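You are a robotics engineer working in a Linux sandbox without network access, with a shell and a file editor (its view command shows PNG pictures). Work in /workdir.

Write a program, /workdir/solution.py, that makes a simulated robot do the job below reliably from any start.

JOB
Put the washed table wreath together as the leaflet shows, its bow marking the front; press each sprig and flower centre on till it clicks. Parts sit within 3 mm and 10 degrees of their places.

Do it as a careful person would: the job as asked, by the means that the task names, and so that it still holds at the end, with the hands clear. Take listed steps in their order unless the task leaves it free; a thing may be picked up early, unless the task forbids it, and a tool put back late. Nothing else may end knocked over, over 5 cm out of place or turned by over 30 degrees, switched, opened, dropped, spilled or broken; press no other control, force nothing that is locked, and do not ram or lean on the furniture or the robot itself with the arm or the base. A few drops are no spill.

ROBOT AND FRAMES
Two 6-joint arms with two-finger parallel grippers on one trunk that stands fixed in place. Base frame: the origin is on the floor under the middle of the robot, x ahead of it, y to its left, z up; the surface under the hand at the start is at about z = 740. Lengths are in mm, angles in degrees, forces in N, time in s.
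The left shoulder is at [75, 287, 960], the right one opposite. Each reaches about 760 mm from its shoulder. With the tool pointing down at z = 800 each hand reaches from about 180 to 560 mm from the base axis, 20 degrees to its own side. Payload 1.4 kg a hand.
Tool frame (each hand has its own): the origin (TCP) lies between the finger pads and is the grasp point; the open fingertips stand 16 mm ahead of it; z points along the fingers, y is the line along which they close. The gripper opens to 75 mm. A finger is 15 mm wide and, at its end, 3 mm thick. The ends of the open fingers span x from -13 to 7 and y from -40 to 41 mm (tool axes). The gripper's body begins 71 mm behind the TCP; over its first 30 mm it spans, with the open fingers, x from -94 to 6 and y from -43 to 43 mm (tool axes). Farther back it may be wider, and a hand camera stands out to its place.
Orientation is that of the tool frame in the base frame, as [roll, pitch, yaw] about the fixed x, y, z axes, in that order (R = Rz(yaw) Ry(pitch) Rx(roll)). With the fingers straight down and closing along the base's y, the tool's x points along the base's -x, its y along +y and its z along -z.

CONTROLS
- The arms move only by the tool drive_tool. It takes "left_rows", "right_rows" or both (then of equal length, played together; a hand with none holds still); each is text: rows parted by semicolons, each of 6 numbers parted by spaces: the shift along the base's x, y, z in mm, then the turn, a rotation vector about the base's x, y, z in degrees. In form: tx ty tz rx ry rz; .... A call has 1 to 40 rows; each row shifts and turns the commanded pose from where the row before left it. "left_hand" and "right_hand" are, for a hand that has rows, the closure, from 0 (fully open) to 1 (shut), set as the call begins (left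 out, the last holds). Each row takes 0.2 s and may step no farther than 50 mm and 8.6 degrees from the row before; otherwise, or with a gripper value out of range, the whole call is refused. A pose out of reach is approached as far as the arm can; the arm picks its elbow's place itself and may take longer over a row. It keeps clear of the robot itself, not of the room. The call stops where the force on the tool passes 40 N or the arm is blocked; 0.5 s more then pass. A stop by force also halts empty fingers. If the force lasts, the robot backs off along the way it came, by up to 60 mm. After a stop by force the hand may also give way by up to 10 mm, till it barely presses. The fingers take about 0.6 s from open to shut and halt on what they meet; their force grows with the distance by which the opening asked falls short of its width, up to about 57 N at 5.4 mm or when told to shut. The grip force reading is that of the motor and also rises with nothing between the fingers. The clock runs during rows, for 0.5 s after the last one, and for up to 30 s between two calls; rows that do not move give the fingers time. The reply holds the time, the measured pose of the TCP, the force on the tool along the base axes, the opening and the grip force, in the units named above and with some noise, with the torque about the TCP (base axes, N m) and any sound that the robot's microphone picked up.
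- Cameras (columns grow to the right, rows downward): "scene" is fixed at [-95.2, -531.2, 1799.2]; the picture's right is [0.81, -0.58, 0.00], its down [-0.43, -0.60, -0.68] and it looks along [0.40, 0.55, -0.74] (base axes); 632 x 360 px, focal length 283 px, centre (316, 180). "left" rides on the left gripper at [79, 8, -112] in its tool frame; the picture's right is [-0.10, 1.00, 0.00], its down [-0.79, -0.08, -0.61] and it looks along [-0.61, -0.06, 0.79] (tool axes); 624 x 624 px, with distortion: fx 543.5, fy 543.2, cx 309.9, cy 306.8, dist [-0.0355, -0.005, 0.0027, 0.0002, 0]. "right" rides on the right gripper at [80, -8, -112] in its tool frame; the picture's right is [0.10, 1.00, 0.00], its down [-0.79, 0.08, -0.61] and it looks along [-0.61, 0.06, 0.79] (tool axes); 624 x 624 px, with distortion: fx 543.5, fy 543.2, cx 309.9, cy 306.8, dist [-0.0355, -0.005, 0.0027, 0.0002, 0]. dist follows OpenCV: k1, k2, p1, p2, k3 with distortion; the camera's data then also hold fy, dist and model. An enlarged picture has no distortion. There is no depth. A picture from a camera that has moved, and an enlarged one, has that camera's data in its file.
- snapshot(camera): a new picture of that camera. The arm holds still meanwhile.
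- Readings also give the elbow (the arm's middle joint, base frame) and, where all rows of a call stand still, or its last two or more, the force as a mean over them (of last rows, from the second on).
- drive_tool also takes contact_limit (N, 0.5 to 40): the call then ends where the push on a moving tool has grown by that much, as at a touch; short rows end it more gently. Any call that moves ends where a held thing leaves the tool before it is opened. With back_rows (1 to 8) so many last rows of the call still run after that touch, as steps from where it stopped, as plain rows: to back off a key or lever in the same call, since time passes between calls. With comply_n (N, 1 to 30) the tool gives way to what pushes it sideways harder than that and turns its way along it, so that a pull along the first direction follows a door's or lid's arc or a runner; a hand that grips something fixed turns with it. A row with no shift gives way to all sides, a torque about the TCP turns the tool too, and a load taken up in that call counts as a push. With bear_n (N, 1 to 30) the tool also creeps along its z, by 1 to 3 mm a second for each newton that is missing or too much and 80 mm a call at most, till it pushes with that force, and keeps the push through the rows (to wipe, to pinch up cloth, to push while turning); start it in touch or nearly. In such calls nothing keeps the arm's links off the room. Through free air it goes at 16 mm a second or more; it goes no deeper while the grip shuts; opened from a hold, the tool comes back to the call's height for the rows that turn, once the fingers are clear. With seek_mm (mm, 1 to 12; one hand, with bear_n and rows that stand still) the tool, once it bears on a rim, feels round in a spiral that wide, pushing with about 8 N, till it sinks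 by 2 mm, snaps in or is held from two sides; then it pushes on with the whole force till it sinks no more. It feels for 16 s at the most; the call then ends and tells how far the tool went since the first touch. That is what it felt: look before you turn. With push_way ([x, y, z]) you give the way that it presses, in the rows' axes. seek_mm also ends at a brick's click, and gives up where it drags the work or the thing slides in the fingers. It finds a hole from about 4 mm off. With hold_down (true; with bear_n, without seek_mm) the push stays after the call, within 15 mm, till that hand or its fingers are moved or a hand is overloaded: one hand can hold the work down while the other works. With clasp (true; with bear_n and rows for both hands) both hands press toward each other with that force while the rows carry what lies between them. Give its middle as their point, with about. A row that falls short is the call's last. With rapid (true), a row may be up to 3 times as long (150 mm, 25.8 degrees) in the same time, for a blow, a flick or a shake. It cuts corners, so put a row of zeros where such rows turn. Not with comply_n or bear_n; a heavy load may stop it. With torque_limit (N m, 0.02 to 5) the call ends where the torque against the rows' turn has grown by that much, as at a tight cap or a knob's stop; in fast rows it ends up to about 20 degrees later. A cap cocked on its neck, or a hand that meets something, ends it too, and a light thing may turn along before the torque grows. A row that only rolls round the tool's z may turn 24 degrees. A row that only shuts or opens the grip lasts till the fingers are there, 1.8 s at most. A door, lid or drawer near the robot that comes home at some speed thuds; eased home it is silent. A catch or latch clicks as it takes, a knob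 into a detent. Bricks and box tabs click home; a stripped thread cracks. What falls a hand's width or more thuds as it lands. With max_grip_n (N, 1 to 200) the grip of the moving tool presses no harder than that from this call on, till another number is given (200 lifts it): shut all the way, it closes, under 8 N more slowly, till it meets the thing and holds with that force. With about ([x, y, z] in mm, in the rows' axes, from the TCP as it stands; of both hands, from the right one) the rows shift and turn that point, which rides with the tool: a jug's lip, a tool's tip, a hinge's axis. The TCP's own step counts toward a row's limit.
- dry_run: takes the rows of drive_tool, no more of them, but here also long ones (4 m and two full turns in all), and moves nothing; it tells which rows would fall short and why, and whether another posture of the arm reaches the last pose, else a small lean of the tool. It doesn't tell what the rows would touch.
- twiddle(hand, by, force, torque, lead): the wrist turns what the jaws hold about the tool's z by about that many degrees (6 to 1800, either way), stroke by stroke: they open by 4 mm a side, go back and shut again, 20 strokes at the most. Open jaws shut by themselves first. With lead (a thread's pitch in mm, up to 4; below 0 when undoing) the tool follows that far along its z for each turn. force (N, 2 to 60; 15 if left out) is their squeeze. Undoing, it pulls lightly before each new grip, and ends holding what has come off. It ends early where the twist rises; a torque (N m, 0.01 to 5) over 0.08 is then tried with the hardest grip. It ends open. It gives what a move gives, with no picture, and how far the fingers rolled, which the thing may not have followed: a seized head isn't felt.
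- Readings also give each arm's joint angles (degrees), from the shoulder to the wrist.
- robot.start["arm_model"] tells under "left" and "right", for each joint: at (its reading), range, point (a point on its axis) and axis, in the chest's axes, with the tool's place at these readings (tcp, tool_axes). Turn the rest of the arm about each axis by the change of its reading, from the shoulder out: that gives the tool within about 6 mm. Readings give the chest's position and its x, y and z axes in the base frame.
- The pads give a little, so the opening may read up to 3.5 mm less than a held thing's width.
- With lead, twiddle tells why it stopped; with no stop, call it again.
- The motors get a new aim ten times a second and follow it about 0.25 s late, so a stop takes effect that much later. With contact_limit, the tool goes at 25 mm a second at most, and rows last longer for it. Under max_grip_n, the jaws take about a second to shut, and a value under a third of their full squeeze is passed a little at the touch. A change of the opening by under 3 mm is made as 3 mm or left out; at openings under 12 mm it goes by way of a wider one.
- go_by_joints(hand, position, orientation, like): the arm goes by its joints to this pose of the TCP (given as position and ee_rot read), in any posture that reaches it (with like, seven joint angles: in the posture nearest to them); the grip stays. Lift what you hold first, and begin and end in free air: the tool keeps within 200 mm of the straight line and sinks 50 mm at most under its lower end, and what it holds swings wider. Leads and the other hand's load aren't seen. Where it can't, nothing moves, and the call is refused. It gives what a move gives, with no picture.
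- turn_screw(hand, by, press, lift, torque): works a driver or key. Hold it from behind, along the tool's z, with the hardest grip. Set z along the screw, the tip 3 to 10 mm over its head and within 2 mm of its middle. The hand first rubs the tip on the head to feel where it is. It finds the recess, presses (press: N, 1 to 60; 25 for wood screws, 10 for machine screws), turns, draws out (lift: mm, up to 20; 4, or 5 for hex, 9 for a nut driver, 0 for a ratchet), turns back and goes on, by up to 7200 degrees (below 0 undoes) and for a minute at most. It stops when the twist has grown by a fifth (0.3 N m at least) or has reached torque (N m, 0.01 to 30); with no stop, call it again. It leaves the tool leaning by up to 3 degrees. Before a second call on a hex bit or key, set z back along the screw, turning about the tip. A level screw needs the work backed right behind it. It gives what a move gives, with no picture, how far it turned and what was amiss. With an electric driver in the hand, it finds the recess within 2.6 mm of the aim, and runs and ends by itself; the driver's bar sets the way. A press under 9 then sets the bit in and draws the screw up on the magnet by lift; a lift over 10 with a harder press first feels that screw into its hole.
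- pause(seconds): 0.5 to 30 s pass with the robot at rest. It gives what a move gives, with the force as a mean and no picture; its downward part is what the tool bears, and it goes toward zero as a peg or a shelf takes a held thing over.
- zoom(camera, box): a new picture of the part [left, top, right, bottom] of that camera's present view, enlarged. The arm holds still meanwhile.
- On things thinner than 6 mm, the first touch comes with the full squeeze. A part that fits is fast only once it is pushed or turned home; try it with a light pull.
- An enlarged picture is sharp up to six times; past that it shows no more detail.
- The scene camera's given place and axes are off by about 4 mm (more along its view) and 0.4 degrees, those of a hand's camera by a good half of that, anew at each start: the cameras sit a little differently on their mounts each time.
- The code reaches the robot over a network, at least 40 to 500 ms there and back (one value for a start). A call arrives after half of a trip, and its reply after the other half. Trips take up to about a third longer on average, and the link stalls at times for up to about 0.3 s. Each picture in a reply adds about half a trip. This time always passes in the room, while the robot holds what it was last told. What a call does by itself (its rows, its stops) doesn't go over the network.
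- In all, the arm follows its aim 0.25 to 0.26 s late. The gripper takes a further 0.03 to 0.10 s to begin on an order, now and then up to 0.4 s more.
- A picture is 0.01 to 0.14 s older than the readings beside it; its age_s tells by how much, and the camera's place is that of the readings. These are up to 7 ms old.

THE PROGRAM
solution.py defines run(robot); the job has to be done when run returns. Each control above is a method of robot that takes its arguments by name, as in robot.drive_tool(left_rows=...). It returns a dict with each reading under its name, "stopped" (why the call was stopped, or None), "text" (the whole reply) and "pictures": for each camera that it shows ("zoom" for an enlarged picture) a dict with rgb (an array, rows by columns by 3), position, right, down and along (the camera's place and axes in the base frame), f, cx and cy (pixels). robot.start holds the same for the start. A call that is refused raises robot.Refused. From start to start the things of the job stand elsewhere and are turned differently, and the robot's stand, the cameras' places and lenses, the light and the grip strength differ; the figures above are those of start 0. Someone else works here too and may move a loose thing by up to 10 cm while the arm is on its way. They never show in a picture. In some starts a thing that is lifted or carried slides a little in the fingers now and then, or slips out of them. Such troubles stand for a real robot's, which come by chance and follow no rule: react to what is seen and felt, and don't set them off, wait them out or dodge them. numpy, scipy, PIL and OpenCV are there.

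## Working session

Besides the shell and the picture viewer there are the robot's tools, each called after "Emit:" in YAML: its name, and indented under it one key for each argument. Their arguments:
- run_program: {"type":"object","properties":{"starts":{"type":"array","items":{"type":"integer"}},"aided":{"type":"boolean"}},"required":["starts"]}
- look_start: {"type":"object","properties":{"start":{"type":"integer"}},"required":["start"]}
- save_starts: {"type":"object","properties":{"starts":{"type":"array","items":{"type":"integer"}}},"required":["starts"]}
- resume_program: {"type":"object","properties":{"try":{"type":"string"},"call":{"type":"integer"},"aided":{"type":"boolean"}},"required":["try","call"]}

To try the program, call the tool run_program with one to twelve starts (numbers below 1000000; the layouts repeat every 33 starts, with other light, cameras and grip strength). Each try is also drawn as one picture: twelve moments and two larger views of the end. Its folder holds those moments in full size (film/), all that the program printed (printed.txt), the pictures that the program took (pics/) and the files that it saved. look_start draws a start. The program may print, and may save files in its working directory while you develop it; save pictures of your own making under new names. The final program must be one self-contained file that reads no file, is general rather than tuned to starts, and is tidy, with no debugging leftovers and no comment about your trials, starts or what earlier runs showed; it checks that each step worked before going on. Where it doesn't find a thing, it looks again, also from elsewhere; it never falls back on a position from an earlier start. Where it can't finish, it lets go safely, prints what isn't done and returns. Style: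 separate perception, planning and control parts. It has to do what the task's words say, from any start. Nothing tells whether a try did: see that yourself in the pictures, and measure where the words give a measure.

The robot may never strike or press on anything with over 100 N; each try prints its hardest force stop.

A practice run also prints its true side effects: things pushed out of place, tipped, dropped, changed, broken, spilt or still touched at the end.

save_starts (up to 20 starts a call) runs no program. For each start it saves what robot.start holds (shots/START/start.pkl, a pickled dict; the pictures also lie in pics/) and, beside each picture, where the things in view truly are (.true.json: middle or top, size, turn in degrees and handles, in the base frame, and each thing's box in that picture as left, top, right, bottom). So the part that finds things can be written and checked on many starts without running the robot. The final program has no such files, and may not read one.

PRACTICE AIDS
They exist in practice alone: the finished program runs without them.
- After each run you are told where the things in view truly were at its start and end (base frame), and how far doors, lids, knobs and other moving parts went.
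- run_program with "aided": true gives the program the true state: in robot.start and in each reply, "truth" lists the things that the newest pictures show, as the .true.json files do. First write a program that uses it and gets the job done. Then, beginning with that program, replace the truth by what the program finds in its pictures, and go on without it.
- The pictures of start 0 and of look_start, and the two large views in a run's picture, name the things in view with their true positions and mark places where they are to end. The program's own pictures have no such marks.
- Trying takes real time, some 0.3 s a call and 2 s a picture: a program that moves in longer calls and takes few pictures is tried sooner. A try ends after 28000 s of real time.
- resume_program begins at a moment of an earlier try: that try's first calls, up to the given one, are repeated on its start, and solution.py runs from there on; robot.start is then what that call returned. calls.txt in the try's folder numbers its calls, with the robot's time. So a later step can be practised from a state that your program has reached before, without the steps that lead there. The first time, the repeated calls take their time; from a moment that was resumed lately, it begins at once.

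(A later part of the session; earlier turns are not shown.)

```bash
cd /workdir && ls && wc -l src/*.py dev.py fake.py && cat mk.sh && cat src/00_head.py src/10_geometry.py
```

```text
aimstat.py
aimtest.py
body.py
dev.py
fake.py
mk.sh
mont.py
old
pics
runs
shots
show.py
solution.py
src
start0
worlds.pkl
    14 src/00_head.py
   273 src/10_geometry.py
   304 src/20_model.py
   196 src/30_ring.py
    93 src/35_colour.py
   168 src/40_parts.py
   108 src/45_aim.py
   176 src/50_routes.py
   290 src/55_holds.py
   159 src/70_control.py
   285 src/80_job.py
    83 dev.py
    60 fake.py
  2209 total
#!/bin/sh
cd /workdir
if [ "$1" = final ]; then cat src/*.py > solution.py; else cat src/*.py dev.py $1 > solution.py; fi
python3 -c "import ast;ast.parse(open('solution.py').read())"
"""Puts the table wreath together: candle, berry sprigs, leaf sprigs, flowers, flower centres."""

from collections import Counter
from copy import copy
from dataclasses import dataclass
from functools import lru_cache

import cv2
import numpy as np
from scipy.ndimage import map_coordinates
from scipy.optimize import least_squares
from scipy.spatial import cKDTree
from scipy.spatial.transform import Rotation

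# ======================================================================================
# GEOMETRY (mm and degrees; a pose is a 4 x 4 matrix, and most helpers take stacks)
# ======================================================================================

X, Y, Z = np.eye(3)
HANDS = ("left", "right")


def unit(v):
    v = np.asarray(v, float)
    return v / np.maximum(np.linalg.norm(v, axis=-1, keepdims=True), 1e-9)


def norm(v):
    return np.linalg.norm(v, axis=-1)


def heading(deg):
    a = np.radians(deg)
    return np.stack([np.cos(a), np.sin(a), np.zeros_like(a)], -1)


def bearing(v):
    return np.degrees(np.arctan2(v[..., 1], v[..., 0]))


def angle_between(a, b):
    return np.degrees(np.arccos(np.clip((unit(a) * unit(b)).sum(-1), -1, 1)))


def turn(axis, deg):
    """Rotation matrices about one axis."""
    x, y, z = unit(axis)
    cross = np.array([[0, -z, y], [z, 0, -x], [-y, x, 0]])
    a = np.radians(np.asarray(deg, float))[..., None, None]
    return np.eye(3) + np.sin(a) * cross + (1 - np.cos(a)) * (cross @ cross)


def from_rotvec(v):
    return Rotation.from_rotvec(v, degrees=True).as_matrix()


def to_rotvec(matrix):
    return Rotation.from_matrix(matrix).as_rotvec(degrees=True)


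def pose(position=(0, 0, 0), rotation=np.eye(3)):
    position, rotation = np.asarray(position, float), np.asarray(rotation, float)
    out = np.zeros(np.broadcast_shapes(position.shape[:-1], rotation.shape[:-2]) + (4, 4))
    out[..., :3, :3], out[..., :3, 3], out[..., 3, 3] = rotation, position, 1
    return out


def inverse(frame):
    back = np.swapaxes(frame[..., :3, :3], -1, -2)
    return pose(-(back @ frame[..., :3, 3:])[..., 0], back)


def apply(frame, points):
    """Points (n, 3) or one point, given in a frame (or in each of a stack), in the outer frame."""
    points = np.asarray(points, float)
    if points.ndim == 1:
        return frame[..., :3, :3] @ points + frame[..., :3, 3]
    return points @ np.swapaxes(frame[..., :3, :3], -1, -2) + frame[..., None, :3, 3]


def shifted(frame, step):
    return pose(frame[..., :3, 3] + step, frame[..., :3, :3])


def nudged(frame, six):
    """The frame shifted and turned by six numbers in its own axes."""
    return frame @ pose(six[:3], from_rotvec(six[3:6]))


def axis_frame(origin, axis, x_hint=X):
    """A frame with its z along the axis."""
    z = unit(axis)
    x = x_hint if abs(z @ unit(x_hint)) < 0.99 else np.roll(x_hint, 1)
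    x = unit(x - z * (x @ z))
    return pose(origin, np.stack([x, np.cross(z, x), z], -1))


def tool_down(yaw, pitch=0.0, lean=0.0):
    """Fingers down, the camera's side facing away from yaw; pitch tips the fingers toward yaw."""
    return turn(Z, yaw) @ turn(X, lean) @ turn(Y, -np.asarray(pitch, float)) @ np.diag([-1.0, 1.0, -1.0])


class Kinematics:
    """Closed-form kinematics of one arm: yaw, three parallel pitches, wrist yaw and roll."""

    JOINTS = [0, 1, 3, 4, 5, 6]
    STRAIGHT = np.array([0.0, 0.0, 90.0, 0.0, 90.0, 0.0])

    def __init__(self, start, hand):
        model = start["arm_model"][hand]
        chest = pose(start["chest position"], np.array(start["chest axes"]).T)
        at = np.array(model["at"])[self.JOINTS]
        axes = unit(np.array(model["axis"])[self.JOINTS])
        points = np.array(model["point"], float)[self.JOINTS]
        tool = pose(model["tcp"], Rotation.from_matrix(np.array(model["tool_axes"]).T).as_matrix())
        self.start_tool = chest @ tool
        self.limits = np.array(model["range"])[self.JOINTS]
        moved = pose()
        for i in range(6):
            spin = turn(axes[i], self.STRAIGHT[i] - at[i])
            step = pose(points[i] - spin @ points[i], spin)
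            points[i], axes[i] = apply(moved, points[i]), moved[:3, :3] @ axes[i]
            moved = moved @ step
        self.signs = np.sign([axes[0, 2], 1, 1, 1, axes[4, 2], axes[5, 0]])
        self.base = apply(chest, [points[0, 0], points[0, 1], points[1, 2]])
        self.shoulder = (points[1, 0] - points[0, 0]) * X
        self.upper, self.fore = (points[2] - points[1]) * [0, 0, 1], (points[3] - points[2]) * [1, 0, 1]
        self.wrist = (points[4, 0] - points[3, 0]) * X
        self.tool_offset = ((moved @ tool)[:3, 3] - points[3] - self.wrist) * [1, 0, 1]
        self.tool_axes = np.array([[0.0, 0, 1], [0, 1, 0], [-1, 0, 0]])

    def chain(self, joints):
        """The tool's pose, and the shoulder, elbow, wrist pitch and wrist yaw points."""
        a = (np.asarray(joints, float) - self.STRAIGHT) * self.signs
        plane = turn(Z, a[..., 0])
        pitch = np.cumsum(a[..., 1:4], -1)
        links = [plane @ turn(Y, pitch[..., i]) for i in range(3)]
        points = [self.base + plane @ self.shoulder]
        for link, vector in zip(links, (self.upper, self.fore, self.wrist)):
            points.append(points[-1] + link @ vector)
        hand = links[2] @ turn(Z, a[..., 4]) @ turn(X, a[..., 5])
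        return pose(points[-1] + hand @ self.tool_offset, hand @ self.tool_axes), np.stack(points, -2)

    def forward(self, joints):
        return self.chain(joints)[0]

    def inverse(self, tool):
        """Joint angles for the pose; NaN where it lies beyond the arm's length."""
        hand = tool[..., :3, :3] @ self.tool_axes.T
        wrist = tool[..., :3, 3] - hand @ self.tool_offset - self.base
        yaw = bearing(wrist)
        local = turn(Z, -yaw) @ hand
        swing = np.degrees(np.arcsin(np.clip(local[..., 1, 0], -1, 1)))
        pitch = np.degrees(np.arctan2(-local[..., 2, 0], local[..., 0, 0]))
        roll = np.degrees(np.arctan2(-local[..., 1, 2], local[..., 1, 1]))
        out = norm(wrist[..., :2]) - self.shoulder[0] - self.wrist[0] * np.cos(np.radians(pitch))
        up = wrist[..., 2] + self.wrist[0] * np.sin(np.radians(pitch))
        upper, fore, span = norm(self.upper), norm(self.fore), np.hypot(out, up)
        with np.errstate(invalid="ignore"):
            bend = np.degrees(np.arccos((span**2 - upper**2 - fore**2) / (2 * upper * fore)))
            lift = np.degrees(np.arccos((span**2 + upper**2 - fore**2) / (2 * upper * span)))
        shoulder = np.degrees(np.arctan2(out, up)) - lift
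        elbow = bend - np.degrees(np.arctan2(self.fore[0], self.fore[2]))
        return np.stack([yaw, shoulder, elbow, pitch - shoulder - elbow, swing, roll], -1) * self.signs + self.STRAIGHT

    def margin(self, joints):
        """Degrees to the nearest joint limit, the stretched elbow included."""
        low = self.limits[:, 0].copy()
        low[2] = max(low[2], 22.0)
        low[4] = max(low[4], 14.0)
        high = np.minimum(self.limits[:, 1], [180, 180, 180, 180, 166, 180])
        return np.nan_to_num(np.minimum(joints - low, high - joints).min(-1), nan=-99.0)

    def jacobian(self, joints):
        """The tool's shift (mm) and turn (degrees) per degree of each joint."""
        here, there = self.forward(joints), self.forward(joints + 0.01 * np.eye(6))
        return np.hstack([there[:, :3, 3] - here[:3, 3], to_rotvec(there[:, :3, :3] @ here[:3, :3].T)]).T / 0.01


class View:
    """One picture with its lens and the pose that the camera is believed to have."""

    def __init__(self, picture):
        self.rgb = np.asarray(picture["rgb"])
        axes = np.array([picture["right"], picture["down"], picture["along"]], float).T
        self.stated = pose(picture["position"], Rotation.from_matrix(axes).as_matrix())
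        self.pose = self.stated
        self.focal = np.array([picture["f"], picture.get("fy", picture["f"])], float)
        self.middle = np.array([picture["cx"], picture["cy"]], float) - 0.5
        self.distortion = np.array(picture.get("dist", np.zeros(5)), float)
        self.size = np.array(self.rgb.shape[1::-1])

    @property
    def eye(self):
        return self.pose[:3, 3]

    def project(self, points, camera=None):
        camera = self.pose if camera is None else camera
        local = (np.asarray(points, float) - camera[:3, 3]) @ camera[:3, :3]
        depth = np.maximum(local[..., 2], 1.0)
        x, y = np.clip(local[..., 0] / depth, -1.6, 1.6), np.clip(local[..., 1] / depth, -1.6, 1.6)
        k1, k2, p1, p2, k3 = self.distortion
        r2 = x * x + y * y
        gain = 1 + r2 * (k1 + r2 * (k2 + r2 * k3))
        bent = np.stack([x * gain + 2 * p1 * x * y + p2 * (r2 + 2 * x * x),
                         y * gain + p1 * (r2 + 2 * y * y) + 2 * p2 * x * y], -1)
        return bent * self.focal + self.middle

    def ray(self, pixels):
        pixels = np.asarray(pixels, float)
        matrix = np.array([[self.focal[0], 0, self.middle[0]], [0, self.focal[1], self.middle[1]], [0, 0, 1]])
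        flat = cv2.undistortPoints(pixels.reshape(-1, 1, 2), matrix, self.distortion).reshape(-1, 2)
        return unit(np.c_[flat, np.ones(len(flat))] @ self.pose[:3, :3].T).reshape(pixels.shape[:-1] + (3,))

    def on_level(self, pixels, height):
        ray = self.ray(pixels)
        return self.eye + ray * ((height - self.eye[2]) / np.minimum(ray[..., 2], -1e-3))[..., None]

    def scale(self, point):
        """Pixels per millimetre at the point."""
        return self.focal[0] / max((point - self.eye) @ self.pose[:3, 2], 1.0)

    def inside(self, pixels, border=0):
        return ((pixels >= border) & (pixels <= self.size - 1 - border)).all(-1)


def sample(image, pixels):
    return map_coordinates(image, [pixels[..., 1], pixels[..., 0]], order=1, mode="nearest")


def grid(*axes):
    """All combinations of the given values, one array for each axis."""
    return [values.ravel() for values in np.meshgrid(*[np.asarray(a, float) for a in axes], indexing="ij")]


def between(first, second, count):
    """Poses on the straight way from one pose to another, without the first."""
    shares = np.linspace(0, 1, count + 1)[1:, None]
    swing = to_rotvec(second[:3, :3] @ first[:3, :3].T)
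    return pose(first[:3, 3] + shares * (second[:3, 3] - first[:3, 3]), from_rotvec(shares * swing) @ first[:3, :3])


class Solid:
    """A box, or a cylinder along z, given by its middle and its half sizes."""

    def __init__(self, frame, half, is_round=False):
        self.back, self.half, self.is_round = inverse(frame), np.array(half, float), is_round
        reach = np.abs(frame[:3, :3]) @ self.half
        self.low, self.high = frame[:3, 3] - reach, frame[:3, 3] + reach

    def distance(self, points):
        beyond = np.abs(apply(self.back, points))
        if self.is_round:
            beyond = np.stack([np.hypot(beyond[:, 0], beyond[:, 1]), beyond[:, 2]], -1)
        beyond = beyond - self.half[-beyond.shape[1]:]
        return norm(np.maximum(beyond, 0)) + np.minimum(beyond.max(1), 0)


def cylinder_solid(frame, x, y, low, high, radius):
    return Solid(frame @ pose([x, y, (low + high) / 2]), (radius, radius, (high - low) / 2), True)


def box_solid(frame, xs, ys, zs):
    bounds = np.array([xs, ys, zs], float)
    return Solid(frame @ pose(bounds.mean(1)), (bounds[:, 1] - bounds[:, 0]) / 2)


def clearance(centres, radii, solids, limit=25.0):
    """For each set of balls (sets, balls, 3), the least gap to the solids, up to the limit."""
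    gaps = np.full(centres.shape[:2], float(limit))
    if not gaps.size:
        return np.zeros(len(centres))
    reach = np.broadcast_to(radii, gaps.shape[1:])[:, None] + limit
    low, high = centres.min(0) - reach, centres.max(0) + reach
    for solid in solids:
        near = np.flatnonzero(((low < solid.high) & (high > solid.low)).all(1))
        if len(near):
            found = solid.distance(centres[:, near].reshape(-1, 3)).reshape(len(centres), -1)
            gaps[:, near] = np.minimum(gaps[:, near], found - (reach[near, 0] - limit))
    return gaps.min(1)


def ball_gap(centres, radii, other_centres, other_radii):
    """The least gap between two sets of balls; either may be a stack of sets."""
    squared = ((centres**2).sum(-1)[..., :, None] + (other_centres**2).sum(-1)[..., None, :]
               - 2 * centres @ np.swapaxes(other_centres, -1, -2))
    return (np.sqrt(np.maximum(squared, 0)) - radii[:, None] - other_radii).min((-1, -2))
```

```bash
cd /workdir && cat src/20_model.py
```

```text
# ======================================================================================
# MODEL: the things of the job, the arms, and what is known of the table
# ======================================================================================

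TABLE_Z = 740.0
TRAY_Z, RIM_TOP = 744.0, 752.0
TRAY_HALF = np.array([150.0, 105.0])

# The ring's frame lies on the floor under its middle, with x toward the bow.
PLATE_RADIUS, PLATE_TOP = 121.0, 750.0
PEG_CIRCLE = 88.0
RING_RADIUS, RING_TOP = 104.0, 767.0
PEG_TOP, PEG_RADIUS = 779.0, 2.4
STEM_RADIUS, FLANGE_Z, FLANGE_RADIUS, STEM_TOP = 3.4, 803.0, 8.0, 818.0
FLOWER_TOP, HOLDER_TOP = 811.0, 762.0

# What the leaflet shows on the twelve pegs, anticlockwise from the bow as seen from above.
LEAFLET = ("berry", "purple", "leaf", "berry", "pink", "leaf") * 2
PEGS = PEG_CIRCLE * heading(15.0 + 30.0 * np.arange(12))
STEMS = (1, 4, 7, 10)

FAMILY = {"candle": "candle", "berry": "sprig", "leaf": "sprig", "pink": "flower", "purple": "flower", "centre": "centre"}

# The firm body of each part, as cylinders (bottom, top, radius) on its axis.
SHAPES = {"candle": ((0, 90, 25), (90, 107, 4)), "sprig": ((0, 14, 6.5), (14, 61, 16)),
          "flower": ((0, 8, 24),), "centre": ((0, 16, 9),)}

# The robot's own bench, mast and shoulders.
STAND = [box_solid(pose(), (-150, 175), (-450, 450), (800, 890)), box_solid(pose(), (-110, 60), (-60, 60), (890, 1700)),
         cylinder_solid(pose(), 60, 300, 890, 1005, 66), cylinder_solid(pose(), 60, -300, 890, 1005, 66)]


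def room_solids(ring, surveyed):
    """Keep-outs: the wall at the counter's right end with what hangs there, and the leaflet till it has been seen."""
    frame = pose(ring[:3, 3])
    found = [box_solid(frame, (-900, 600), (-900, -610), (740, 1400)), box_solid(frame, (-900, -130), (-900, -545), (820, 1200))]
    return found if surveyed else found + [box_solid(frame, (215, 600), (-260, 200), (740, 1040))]


def peg_cylinders(index):
    """One peg as rows of x, y, bottom, top, radius."""
    x, y, _ = PEGS[index]
    if index not in STEMS:
        return [(x, y, RING_TOP, PEG_TOP, PEG_RADIUS)]
    return [(x, y, RING_TOP, FLANGE_Z - 0.2, STEM_RADIUS), (x, y, FLANGE_Z - 0.2, FLANGE_Z, FLANGE_RADIUS),
            (x, y, FLANGE_Z, STEM_TOP, PEG_RADIUS)]


def cylinder_points(cylinder, count=16):
    x, y, low, high, radius = cylinder
    rim = radius * heading(np.arange(count) * 360.0 / count) + [x, y, 0]
    return np.vstack([rim + low * Z, rim + high * Z])


@dataclass(eq=False)
class Part:
    """A loose or fitted part; its frame lies in the middle of its underside, with z along its axis."""
    kind: str
    frame: np.ndarray

    @property
    def family(self):
        return FAMILY[self.kind]

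    @property
    def shape(self):
        return SHAPES[self.family]

    @property
    def length(self):
        return self.shape[-1][1]

    @property
    def radius(self):
        return max(radius for _, _, radius in self.shape)

    @property
    def axis(self):
        return self.frame[:3, 2]

    @property
    def middle(self):
        return apply(self.frame, self.length / 2 * Z)

    @property
    def upright(self):
        return self.axis[2] > 0.7

    def solids(self, wider=0.0):
        return [cylinder_solid(self.frame, 0, 0, low, high, radius + wider) for low, high, radius in self.shape]

    def outline(self):
        """Point sets whose hulls cover what shows of the part."""
        pieces = ((0, 14, 7), (18, 58, 18)) if self.family == "sprig" else self.shape
        return [apply(self.frame, cylinder_points((0, 0) + piece, 12)) for piece in pieces]

    def hull(self):
        """Points on the part's rims and walls, in its own frame."""
        return np.vstack([cylinder_points((0, 0, low + inset, high - inset, radius), 12) for low, high, radius in self.shape
                          for inset in np.arange(0, (high - low) / 2 - 3, 14)])


@dataclass(eq=False)
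class Seat:
    """A part's place on the ring: where its underside belongs, and how far it slides on to get there."""
    kind: str
    spot: np.ndarray
    depth: float
    clicks: bool
    filled: bool = False

    def frame(self, ring):
        return ring @ pose(self.spot)


def leaflet_steps():
    """The seats, step by step in the leaflet's order."""
    def sprigs(kind):
        return [Seat(kind, PEGS[i] + RING_TOP * Z, PEG_TOP - RING_TOP, True) for i in range(12) if LEAFLET[i] == kind]
    return [[Seat("candle", PLATE_TOP * Z, HOLDER_TOP - PLATE_TOP, False)], sprigs("berry"), sprigs("leaf"),
            [Seat(LEAFLET[i], PEGS[i] + FLANGE_Z * Z, STEM_TOP - FLANGE_Z, False) for i in STEMS],
            [Seat("centre", PEGS[i] + FLOWER_TOP * Z, STEM_TOP - FLOWER_TOP, True) for i in STEMS]]


def finger_corners(width, side):
    """Corner points (tool frame) of the thin front and of the thick root of one finger."""
    def slab(z, x_low, thickness):
        return [(x, side * (width / 2 + y), z) for x in (x_low, 6.5) for y in (0, thickness)]
    waist = slab(-18, -39, 8)
    return np.array(slab(16, -6.5, 3) + waist, float), np.array(waist + slab(-50, -86, 28) + slab(-72, -86, 28), float)


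@lru_cache(maxsize=None)
def gripper_balls(hand, width):
    """The gripper with its camera as balls in the tool frame: centres and radii."""
    balls = []
    for z, x_low, radius, count in ((14.5, -8, 1.5, 4), (11, -12, 1.7, 5), (7, -16, 2, 5), (2, -21, 2.3, 5), (-4, -27, 2.7, 6),
                                    (-10, -33, 3.2, 6), (-17, -41, 4.2, 6), (-25, -50, 6, 6), (-35, -64, 9, 5),
                                    (-47, -84, 13, 5), (-60, -88, 14, 5)):
        balls += [(x, side * (width / 2 + radius), z, radius) for x in np.linspace(x_low + radius, 7.5 - radius, count) for side in (-1, 1)]
    balls += [(x, y, -85, 15) for x in (-80, -56, -32, -9) for y in (-30, 0, 30)]
    balls += [(-44, 0, z, 37) for z in (-118, -148, -178)]
    aside = 8 if hand == "left" else -8
    balls += [(x, aside * x / 85, -123, 7) for x in range(0, 70, 11)] + [(85, aside, -122, 20)]
    return np.array(balls, float)[:, :3], np.array(balls, float)[:, 3]


class Arm:
    """What is known of one arm. Joint angles are given as the motors read them, less the play in the gears."""

    def __init__(self, start, hand):
        self.hand = hand
        self.kinematics = Kinematics(start, hand)
        self.stated_mount = inverse(self.kinematics.start_tool) @ View(start["pictures"][hand]).stated
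        self.set_errors(np.zeros(17))
        self.play = np.zeros(6)
        self.white = np.full(3, 180.0)
        self.held, self.hold, self.in_hand = None, None, None
        self.take_in(start)

    def set_errors(self, values):
        """Six joint zeros, the camera's seat on the gripper, and the shoulder's shift and lean."""
        base = pose(self.kinematics.base)
        self.errors, self.offsets = values, values[:6]
        self.mount = nudged(self.stated_mount, values[6:12])
        self.seat = nudged(base, np.r_[values[12:], 0]) @ inverse(base)

    def take_in(self, reply):
        rotation = Rotation.from_euler("xyz", reply[self.hand + "_ee_rot"], degrees=True).as_matrix()
        self.joints = self.kinematics.inverse(pose(reply[self.hand + "_position"], rotation)) - self.play
        self.width = reply[self.hand + "_width"]
        self.force = np.array(reply[self.hand + "_force"])
        if self.held:
            self.held.frame = self.tool @ self.in_hand

    def grasp(self, part, hold):
        """The fingers have shut on the part: they centre it between them, and leave it be in their plane."""
        meant = inverse(hold.tools(0.0))
        aside = apply(inverse(self.tool), part.middle) - apply(meant, part.length / 2 * Z)
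        self.held, self.hold = part, hold
        self.place_in_hand(shifted(meant, aside * [1, 0, 1]))

    def place_in_hand(self, in_hand):
        self.in_hand, self.held.frame = in_hand, self.tool @ in_hand

    def release(self):
        part, self.held = self.held, None
        return part

    def bend(self, joints):
        """What the joints' zeros and the links' weight add to the readings."""
        angles = np.radians(joints - Kinematics.STRAIGHT)
        pitch, none = angles[..., 1:4].sum(-1), 0 * angles[..., 0]
        return self.offsets + np.stack([none, 0.37 * np.sin(angles[..., 1]), none, 0.86 * np.cos(pitch),
                                        -0.69 * np.sin(pitch) * np.sin(angles[..., 4]), none], -1)

    def tool_at(self, joints):
        return self.seat @ self.kinematics.forward(joints + self.bend(joints))

    def solve(self, tool):
        joints = self.kinematics.inverse(inverse(self.seat) @ tool)
        return joints - self.bend(joints - self.bend(joints))

    def margin(self, joints):
        return self.kinematics.margin(joints)

    @property
    def tool(self):
        return self.tool_at(self.joints)

    def link_balls(self, joints):
        """The forearm and the wrist as balls."""
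        tool, points = self.kinematics.chain(joints + self.offsets)
        tool, points = self.seat @ tool, apply(self.seat, points)
        elbow, pitch, swing = points[..., 1:2, :], points[..., 2:3, :], points[..., 3:4, :]
        outer = np.cross(tool[..., None, :3, 2], unit(np.cross(pitch - elbow, pitch - points[..., :1, :])))
        forearm = elbow + (pitch - elbow) * np.linspace(0, 1, 6)[:, None]
        return np.concatenate([forearm, swing, swing + 45 * unit(outer), swing - 45 * unit(outer)], -2), np.full(9, 46.0)

    def balls(self, joints, width, load=None):
        """The arm and its gripper as balls, with the points (tool frame) of a load."""
        centres, radii = gripper_balls(self.hand, round(width))
        if load is not None:
            centres, radii = np.vstack([centres, load]), np.r_[radii, np.zeros(len(load))]
        links, link_radii = self.link_balls(joints)
        return np.concatenate([apply(self.tool_at(joints), centres), links], -2), np.r_[radii, link_radii]

    def own_gap(self, joints):
        """How far the camera and the gripper stay from the arm's own upper arm."""
        tool, points = self.kinematics.chain(joints)
        upper = points[..., :1, :] + (points[..., 1:2, :] - points[..., :1, :]) * np.linspace(0, 0.8, 6)[:, None]
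        return ball_gap(apply(tool, [(85, 0, -122), (-44, 0, -100), (0, 0, 0)]), np.array([24.0, 60, 30]), upper, np.full(6, 42.0))

    def load(self):
        return apply(self.in_hand, self.held.hull()) if self.held else None

    def solids(self, joints=None):
        """The arm as an obstacle, with what it holds."""
        joints = self.joints if joints is None else joints
        tool, side = self.tool_at(joints), self.width / 2
        found = [box_solid(tool, (-42, 10), (-side - 12, side + 12), (-20, 19)), box_solid(tool, (-96, 10), (-side - 32, side + 32), (-72, -20)),
                 box_solid(tool, (-96, 10), (-48, 48), (-200, -72)), box_solid(tool, (0, 108), (-30, 30), (-145, -99))]
        found += [cylinder_solid(pose(centre), 0, 0, -radius, radius, radius) for centre, radius in zip(*self.link_balls(joints))]
        return found + (Part(self.held.kind, tool @ self.in_hand).solids() if self.held else [])


class World:
    """What is known of the table: the ring, the trays, the loose parts and the fitted ones."""

    def __init__(self):
        self.ring = None
        self.room = []
        self.trays = []
        self.tray_pegs = []
        self.loose = []
        self.bare = np.zeros((0, 3))
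        self.steps = leaflet_steps()
        self.surveyed = False

    @property
    def fitted(self):
        return [Part(seat.kind, seat.frame(self.ring)) for step in self.steps for seat in step if seat.filled]

    def bare_pegs(self):
        """What still shows of the pegs, as cylinders in the ring's frame."""
        tops = [seat.spot + SHAPES[FAMILY[seat.kind]][0][1] * Z for step in self.steps for seat in step if seat.filled]
        found = []
        for x, y, low, high, radius in (cylinder for index in range(12) for cylinder in peg_cylinders(index)):
            low = max([low] + [top[2] for top in tops if np.hypot(top[0] - x, top[1] - y) < 1])
            found += [(x, y, low, high, radius)] if high > low else []
        return found

    def wanted(self):
        """How many parts of each kind are still to be fitted."""
        return Counter(seat.kind for step in self.steps for seat in step if not seat.filled)

    def floor(self, point):
        """The height of what a part rests on at this spot."""
        inside = [(np.abs(apply(inverse(tray), point)[:2]) < TRAY_HALF).all() for tray in self.trays]
        return TRAY_Z if any(inside) else TABLE_Z

    def part_solids(self, without=None):
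        return [solid for part in self.loose if part is not without for solid in part.solids()]

    def fixtures(self):
        """The ring with what is on it, and the trays' rims and pegs."""
        found = [solid for part in self.fitted for solid in part.solids()]
        if self.ring is not None:
            found += [cylinder_solid(self.ring, 0, 0, TABLE_Z, PLATE_TOP, PLATE_RADIUS), cylinder_solid(self.ring, 0, 0, TABLE_Z, RING_TOP, RING_RADIUS)]
            found += [cylinder_solid(self.ring, *c) for index in range(12) for c in peg_cylinders(index)]
        x, y = TRAY_HALF
        found += [box_solid(tray, xs, ys, (TABLE_Z, RIM_TOP)) for tray in self.trays for xs, ys in
                  (((-x, 6 - x), (-y, y)), ((x - 6, x), (-y, y)), ((-x, x), (-y, 6 - y)), ((-x, x), (y - 6, y)))]
        return found + [cylinder_solid(pose(), x, y, TRAY_Z, top, PEG_RADIUS) for x, y, top in self.tray_pegs]

    def floors(self):
        """The table's top and the trays' bottoms. Till the table has been seen, anything may stand on it."""
        table = box_solid(pose(), (0, 2000), (-2000, 2000), (0, TABLE_Z if self.surveyed else 858))
        return [table] + [Solid(shifted(tray, TABLE_Z * Z), np.r_[TRAY_HALF, TRAY_Z - TABLE_Z]) for tray in self.trays]

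    def solids(self, without=None):
        return STAND + self.room + self.floors() + self.fixtures() + self.part_solids(without)
```

```bash
cd /workdir && cat src/45_aim.py src/50_routes.py
```

```text
# ======================================================================================
# PERCEPTION: a part in the fingers, and the seat under it
# ======================================================================================

# What shows of each part: cylinders as bottom, top, radius, with how ragged their outline is.
GAUGES = {"sprig": ((0, 14, 6.5, 0.6), (17, 58, 20, 6.0)), "flower": ((3, 8, 23.5, 2.5),), "centre": ((0, 16, 9, 0.6),),
          "candle": ((2, 87.5, 24.8, 0.6),)}


def in_sight(view, points, solids, holder, start=4.0):
    """Which of the points the picture shows, past the solids and the holder's gripper."""
    lines = points[:, None] + unit(view.eye - points)[:, None] * np.arange(start, 130, 4.0)[:, None]
    centres, radii = gripper_balls(holder.hand, round(holder.width))
    fingers = radii < 14.5
    pixels = view.project(points)
    return (view.inside(pixels, 6) & (clearance(lines, 0.0, solids, 3.0) > 0)
            & (ball_gap(lines, np.zeros(lines.shape[1]), apply(holder.tool, centres[fingers]), radii[fingers]) > 0.8)
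            & ((view.arm is holder) | (sample(view.hidden, pixels) == 0)))


def locate_ring(views, world, holder):
    """The ring as the holder's camera has it, fitted to its bare pegs; the other pictures' cameras are set right on it.
    Also gives the share of the pegs' outline that matched."""
    cylinders, parts = world.bare_pegs(), world.fitted + [holder.held]
    solids = [solid for part in parts for solid in part.solids(3.0 * (part.family == "sprig"))]
    leaves = [part.outline()[1] for part in parts + world.loose if part.kind == "leaf"]
    colours, cameras, pivot = [peg_colour(view) for view in views], [view.pose for view in views], pose(PEG_TOP * Z)
    slack = np.r_[2.5, 2.5, 0.7, 0.15, 0.15, 1.5, np.concatenate([np.r_[1, 1, 1, 0.15, 0.15, 0.15] * (view.arm is not holder) for view in views])]

    def placed(values):
        own, *others = (values * slack).reshape(-1, 6)
        return nudged(world.ring @ pivot, own) @ inverse(pivot), list(map(nudged, cameras, others))

    values, ring, share = np.zeros(len(slack)), world.ring, 0.0
    for reach in (5.0, 3.0, 1.8, 1.2):
        matches, asked = [], 0
        for view, colour in zip(views, colours):
            points, normals = cylinder_outline(view, ring, cylinders, 1.5)
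            pixels, scale = view.project(apply(ring, points)), view.scale(apply(ring, PEG_TOP * Z))
            shown = in_sight(view, apply(ring, points), solids, holder) & (sample(fill_hulls(view, leaves), pixels) == 0)
            edges, found = find_edges(*colour, pixels[shown], normals[shown], reach * scale, 4.0)
            matches.append((view, points[shown][found], normals[shown][found] / scale, edges[found]))
            asked += shown.sum()

        def gaps(values):
            frame, moved = placed(values)
            return np.concatenate([((view.project(apply(frame, points), camera) - edges) * normals).sum(1)
                                   for (view, points, normals, edges), camera in zip(matches, moved)])

        def misfit(values):
            across = gaps(values)
            return np.r_[np.sign(across) * np.sqrt(np.log1p((4 * across / reach)**2)), values]
        values = least_squares(misfit, values, method="lm").x
        ring, moved = placed(values)
        for view, camera in zip(views, moved):
            view.pose = camera
        share = (np.abs(gaps(values)) < 0.6).sum() / (asked + 3)
    return ring, share


def outline_probes(view, holder, frame, solids, spread):
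    """For each gauge of the held part: pairs of points (its own frame) just inside and outside its outline."""
    gauges, probes = GAUGES[holder.held.family], []
    points, normals = cylinder_outline(view, frame, [(0, 0) + gauge[:3] for gauge in gauges], 1.5)
    outward = normals @ view.pose[:3, :2].T @ frame[:3, :3]
    for low, high, radius, ragged in gauges:
        own = (points[:, 2] > low - 0.1) & (points[:, 2] < high + 0.1)
        depths = np.hypot(ragged, spread * np.array([0, 0.4, 1.0]))[:, None, None]
        inner, outer = ((points[own] + side * depths * outward[own]).reshape(-1, 3) for side in (-1, 1))
        if len(inner):
            shown = in_sight(view, apply(frame, inner), solids, holder, 1.0) & in_sight(view, apply(frame, outer), solids, holder, 1.0)
            probes += [(inner[shown], outer[shown], ragged)] if shown.sum() > 5 else []
    return probes


def locate_held(views, holder, world):
    """The held part's frame in the tool's, and how well its outline matched (up to 1)."""
    evidence, solids = Evidence(views, 0.4), [solid for part in world.fitted for solid in part.solids(5.0 * (part.family == "sprig"))]
    tints = [np.dstack(chroma(view, 1.0)) * np.float32([2, 2, 1]) for view in views]
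    part, pivot = holder.held, pose(apply(holder.in_hand, holder.hold.height * Z))
    slack = np.array([2.0, 0.6, 2.0, 1.5, 2.5, 1.5])

    def in_hand(values):
        return pivot @ pose(values[..., :3], from_rotvec(values[..., 3:])) @ inverse(pivot) @ holder.in_hand

    def match(values, probes):
        """The step in colour across the outline: out of the part's own colours, and for a clean outline any step."""
        frames, total, weights = holder.tool @ in_hand(values), np.zeros(len(values)), 15.0
        for index, (inner, outer, ragged) in probes:
            pixels = [views[index].project(apply(frames, points)).astype(np.float32) for points in (inner, outer)]
            mask = evidence.mask(index, OWN_COLOURS["leaf" if part.family == "sprig" and ragged < 1 else part.kind])
            own, tint = (np.subtract(*[cv2.remap(image, at, None, cv2.INTER_LINEAR) for at in pixels]) for image in (mask, tints[index]))
            plain = 1.0 if part.family == "candle" else 0.35 * (ragged < 1)
            total += ((1 - plain) * own + plain * np.minimum(norm(tint) / (0.3 / plain if plain else 1), 1)).sum(1) / ragged
            weights += len(inner) / ragged
        return total / weights

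    values = np.zeros(6)
    for spread, reach in ((5.0, 2.5), (3.0, 1.0), (1.2, 0.4)):
        probes = [(index, probe) for index, view in enumerate(views) for probe in outline_probes(view, holder, holder.tool @ in_hand(values), solids, spread)]

        def score(trials):
            strain = (trials / slack)**2
            return match(trials, probes) - 0.006 * strain[:, 1::2].sum(1) - 0.01 * np.log1p(strain[:, ::2]).sum(1)
        values = climb(score, values, slack * np.minimum(reach, [9, 0.7, 9, 0.7, 9, 0.7]), 8, 160)[0]
    return in_hand(values), float(match(values[None], probes)[0])


# ======================================================================================
# PLANNING: routes through free air, and places to look from
# ======================================================================================

class NoWay(Exception):
    """A step can't be planned, or didn't go as planned."""


class Dropped(NoWay):
    """A part has left the fingers."""

    def __init__(self, part):
        super().__init__(f"a {part.kind} part slipped out of the fingers")
        self.part = part


class Moved(NoWay):
    """A part isn't where it was last seen."""

    def __init__(self, part):
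        super().__init__(f"a {part.kind} part is no longer where it was seen")
        self.part = part


TRAVEL_GAP = 14.0
HOME = {"left": pose([270, 300, 985], tool_down(-10)), "right": pose([270, -270, 985], tool_down(15))}
ORIENTATIONS = tool_down(*grid(np.arange(0, 360, 15), np.arange(-30, 76, 12.5), np.arange(-30, 31, 15)))


def gaps_at(arm, joints, solids, width=None, load=None, limit=25.0):
    """How far the arm stays from the solids in each of these postures."""
    centres, radii = arm.balls(joints, arm.width if width is None else width, arm.load() if load is None else load)
    return np.minimum(clearance(centres, radii, solids, limit), arm.own_gap(joints) + TRAVEL_GAP)


def joint_line(first, second, step=2.0):
    count = int(np.ceil(np.abs(second - first).max() / step)) + 1
    return first + (second - first) * np.linspace(0, 1, count + 1)[1:, None]


def travel(first, second):
    """A measure for the length of a move between postures."""
    return norm((second - first) * [1, 1, 0.8, 0.6, 0.5, 0.4])


def lifted(arm, joints):
    """Postures above this one, some of them drawn in toward the shoulder."""
    tool = arm.tool_at(joints)
    up, back = grid((35, 70, 110, 160), (0, 40, 90))
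    higher = arm.solve(shifted(tool, up[:, None] * Z - back[:, None] * unit((tool[:3, 3] - arm.kinematics.base) * [1, 1, 0])))
    return list(higher[arm.margin(higher) > 2]) + [joints + [0, -step, 0, 0, 0, 0] for step in (8, 18)]


def plan_route(arm, goal, solids):
    """Postures to pass on the way to the goal: straight if that is free, else over the top; None if all is blocked."""
    gap = min(TRAVEL_GAP, gaps_at(arm, np.array([arm.joints, goal]), solids).min() - 1.0)
    known = {}

    def free(first, second):
        key = (first.tobytes(), second.tobytes())
        if key not in known:
            known[key] = gaps_at(arm, joint_line(first, second), solids, limit=TRAVEL_GAP).min() >= gap
        return known[key]

    if free(arm.joints, goal):
        return [goal]
    home = arm.solve(HOME[arm.hand])
    outs, ins = lifted(arm, arm.joints), lifted(arm, goal)
    routes = [[via] for via in outs + ins + [home]] + [[a, b] for a in outs + [home] for b in ins + [home]]
    routes += [[a, home, b] for a in outs for b in ins]
    routes = [[arm.joints] + route + [goal] for route in routes]
    for route in sorted(routes, key=lambda r: sum(map(travel, r, r[1:])) + 5 * len(r)):
        if all(map(free, route, route[1:])):
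            return route[1:]
    return None


def viewpoints(arm, target, distances, solids, rows=(-130,), gap=TRAVEL_GAP + 4):
    """Free postures whose camera has the target at these distances and picture rows; also the cameras."""
    distance, row = grid(distances, rows)
    sights = unit(np.c_[0 * row, row, np.full(len(row), 543.0)]) * distance[:, None]
    spots = apply(arm.mount, sights)
    tools = pose(target - np.einsum("oij,sj->osi", ORIENTATIONS, spots), ORIENTATIONS[:, None]).reshape(-1, 4, 4)
    joints = arm.solve(tools)
    joints = joints[arm.margin(joints) > 4]
    joints = joints[gaps_at(arm, joints, solids, limit=gap + 1) > gap]
    return joints, arm.tool_at(joints) @ arm.mount


def elevation(cameras, target):
    return 90 - angle_between(cameras[..., :3, 3] - target, Z)


def in_short_order(start, postures):
    """The postures in an order that needs little travel."""
    left, ordered = list(postures), []
    while left:
        start = left.pop(int(np.argmin([travel(start, joints) for joints in left])))
        ordered.append(start)
    return ordered


def varied_views(arm, ring, solids, count):
    """Postures that see the ring and differ from each other as much as they can."""
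    middle = apply(ring, RING_TOP * Z)
    joints, cameras = viewpoints(arm, middle, (250, 310, 380), solids, rows=(-110,), gap=28)
    joints = joints[(elevation(cameras, middle) > 33) & (arm.margin(joints) > 9) & (np.abs(joints[:, 4] - 90) < 42)]
    chosen = [joints[norm(joints - joints.mean(0)).argmin()]]
    while len(chosen) < count:
        chosen.append(joints[np.min([norm((joints - c) * [1.5, 1, 1, 1, 1, 0.6]) for c in chosen], 0).argmax()])
    return chosen


def seen_by(cameras, points, open_fingers=True):
    """For each hand camera and each point, whether it shows the point beside or between the fingers."""
    local = apply(inverse(cameras), points)
    across, down = np.abs(local[..., 0] / local[..., 2]), local[..., 1] / local[..., 2]
    return (local[..., 2] > 0) & (down > -0.5) & (((across < 0.5) & (down < -0.2)) | (open_fingers & (across < 0.17) & (down < 0.25)))


def covering_views(arm, cells, solids, most, distances=(270, 350, 440)):
    """Postures from which the cells are all seen steeply, if they can be, and twice."""
    aims = cells[np.linspace(0, len(cells) - 1, min(len(cells), 14)).astype(int)]
    joints, cameras = map(np.concatenate, zip(*[viewpoints(arm, aim, distances, solids, rows=(-190,)) for aim in aims]))
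    sight = cameras[:, None, :3, 3] - cells
    worth = seen_by(cameras, cells, not arm.held) * np.clip(unit(sight)[..., 2] - 0.45, 0, 0.45) * np.clip(380 / norm(sight), 0, 1)
    worth *= (1 - np.abs(joints[:, 4] - 90) / 250 - np.abs(joints[:, 5]) / 900)[:, None]
    lacking, chosen = np.ones(len(cells)), []
    while len(chosen) < most:
        best = int((worth @ lacking**2).argmax())
        if chosen and worth[best] @ lacking**2 < 0.004 * len(cells):
            break
        chosen.append(joints[best])
        lacking *= 1 - 1.6 * worth[best]
        worth[norm(cameras[:, :3, 3] - cameras[best, :3, 3]) < 50] = 0
    return in_short_order(arm.joints, chosen)


def side_views(helper, holder, target, solids, blinds, count):
    """Postures from which the helper sees the lower end of what the holder holds, from differing sides."""
    mouth, radius = holder.held.frame[:3, 3], holder.held.shape[0][2]
    joints, cameras = viewpoints(helper, (mouth + target) / 2, (190, 260, 340), solids, rows=(-150,))
    rise = elevation(cameras, mouth)
    joints, eyes = joints[(rise > 2) & (rise < 48)], cameras[(rise > 2) & (rise < 48), :3, 3]
    if not len(joints):
        return []

    def sight_gap(point, start):
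        lines = point + unit(eyes - point)[:, None] * np.arange(start, 150, 5.0)[:, None]
        return np.minimum(clearance(lines, 0.0, blinds, 6.0), ball_gap(lines, np.zeros(lines.shape[1]), *holder.balls(holder.joints, holder.width)))
    costs = (strain(helper, joints) + norm(eyes - mouth) / 120 + ((rise[(rise > 2) & (rise < 48)] - 20) / 18)**2 + travel(helper.joints, joints) / 80
             + np.clip(4 - sight_gap(mouth, radius + 3), 0, 6) * 2 + np.clip(3 - sight_gap(target, 8), 0, 3))
    sides, chosen = [bearing(holder.tool[:3, 0] if abs(holder.tool[2, 0]) < 0.9 else holder.tool[:3, 2])], []
    for _ in range(count):
        alike = np.cos(np.radians(bearing(eyes - mouth) - sides[-1]))**2
        best = (costs + 6 * alike).argmin()
        if chosen and (alike[best] > 0.7 or costs[best] > 14):
            break
        chosen.append(joints[best])
        sides.append(bearing(eyes[best] - mouth))
    return chosen


def run_up(arm, tool, pivot, rise):
    """Gives postures for heights over a pose. On the way down the tool turns a little about the pivot,
    so that every joint keeps moving."""
    def postures(heights, turns):
        return arm.solve(pose(pivot + heights[:, None] * Z, from_rotvec(turns * heights[:, None] / rise)) @ pose(-pivot) @ tool)
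    turns = np.stack(grid(*[np.linspace(-0.32, 0.32, 7) * rise] * 3), 1)
    starts = postures(np.full(len(turns), rise), turns)
    moves = np.abs(starts - arm.solve(tool))
    worth = np.minimum(moves / (rise / 8), 1).min(1) - 0.2 * moves.max(1) / rise - 0.1 * norm(turns) / rise
    best = turns[np.where(arm.margin(starts) > 0.5, worth, -9).argmax()]
    return lambda *heights: postures(np.linspace(*heights), best)
```

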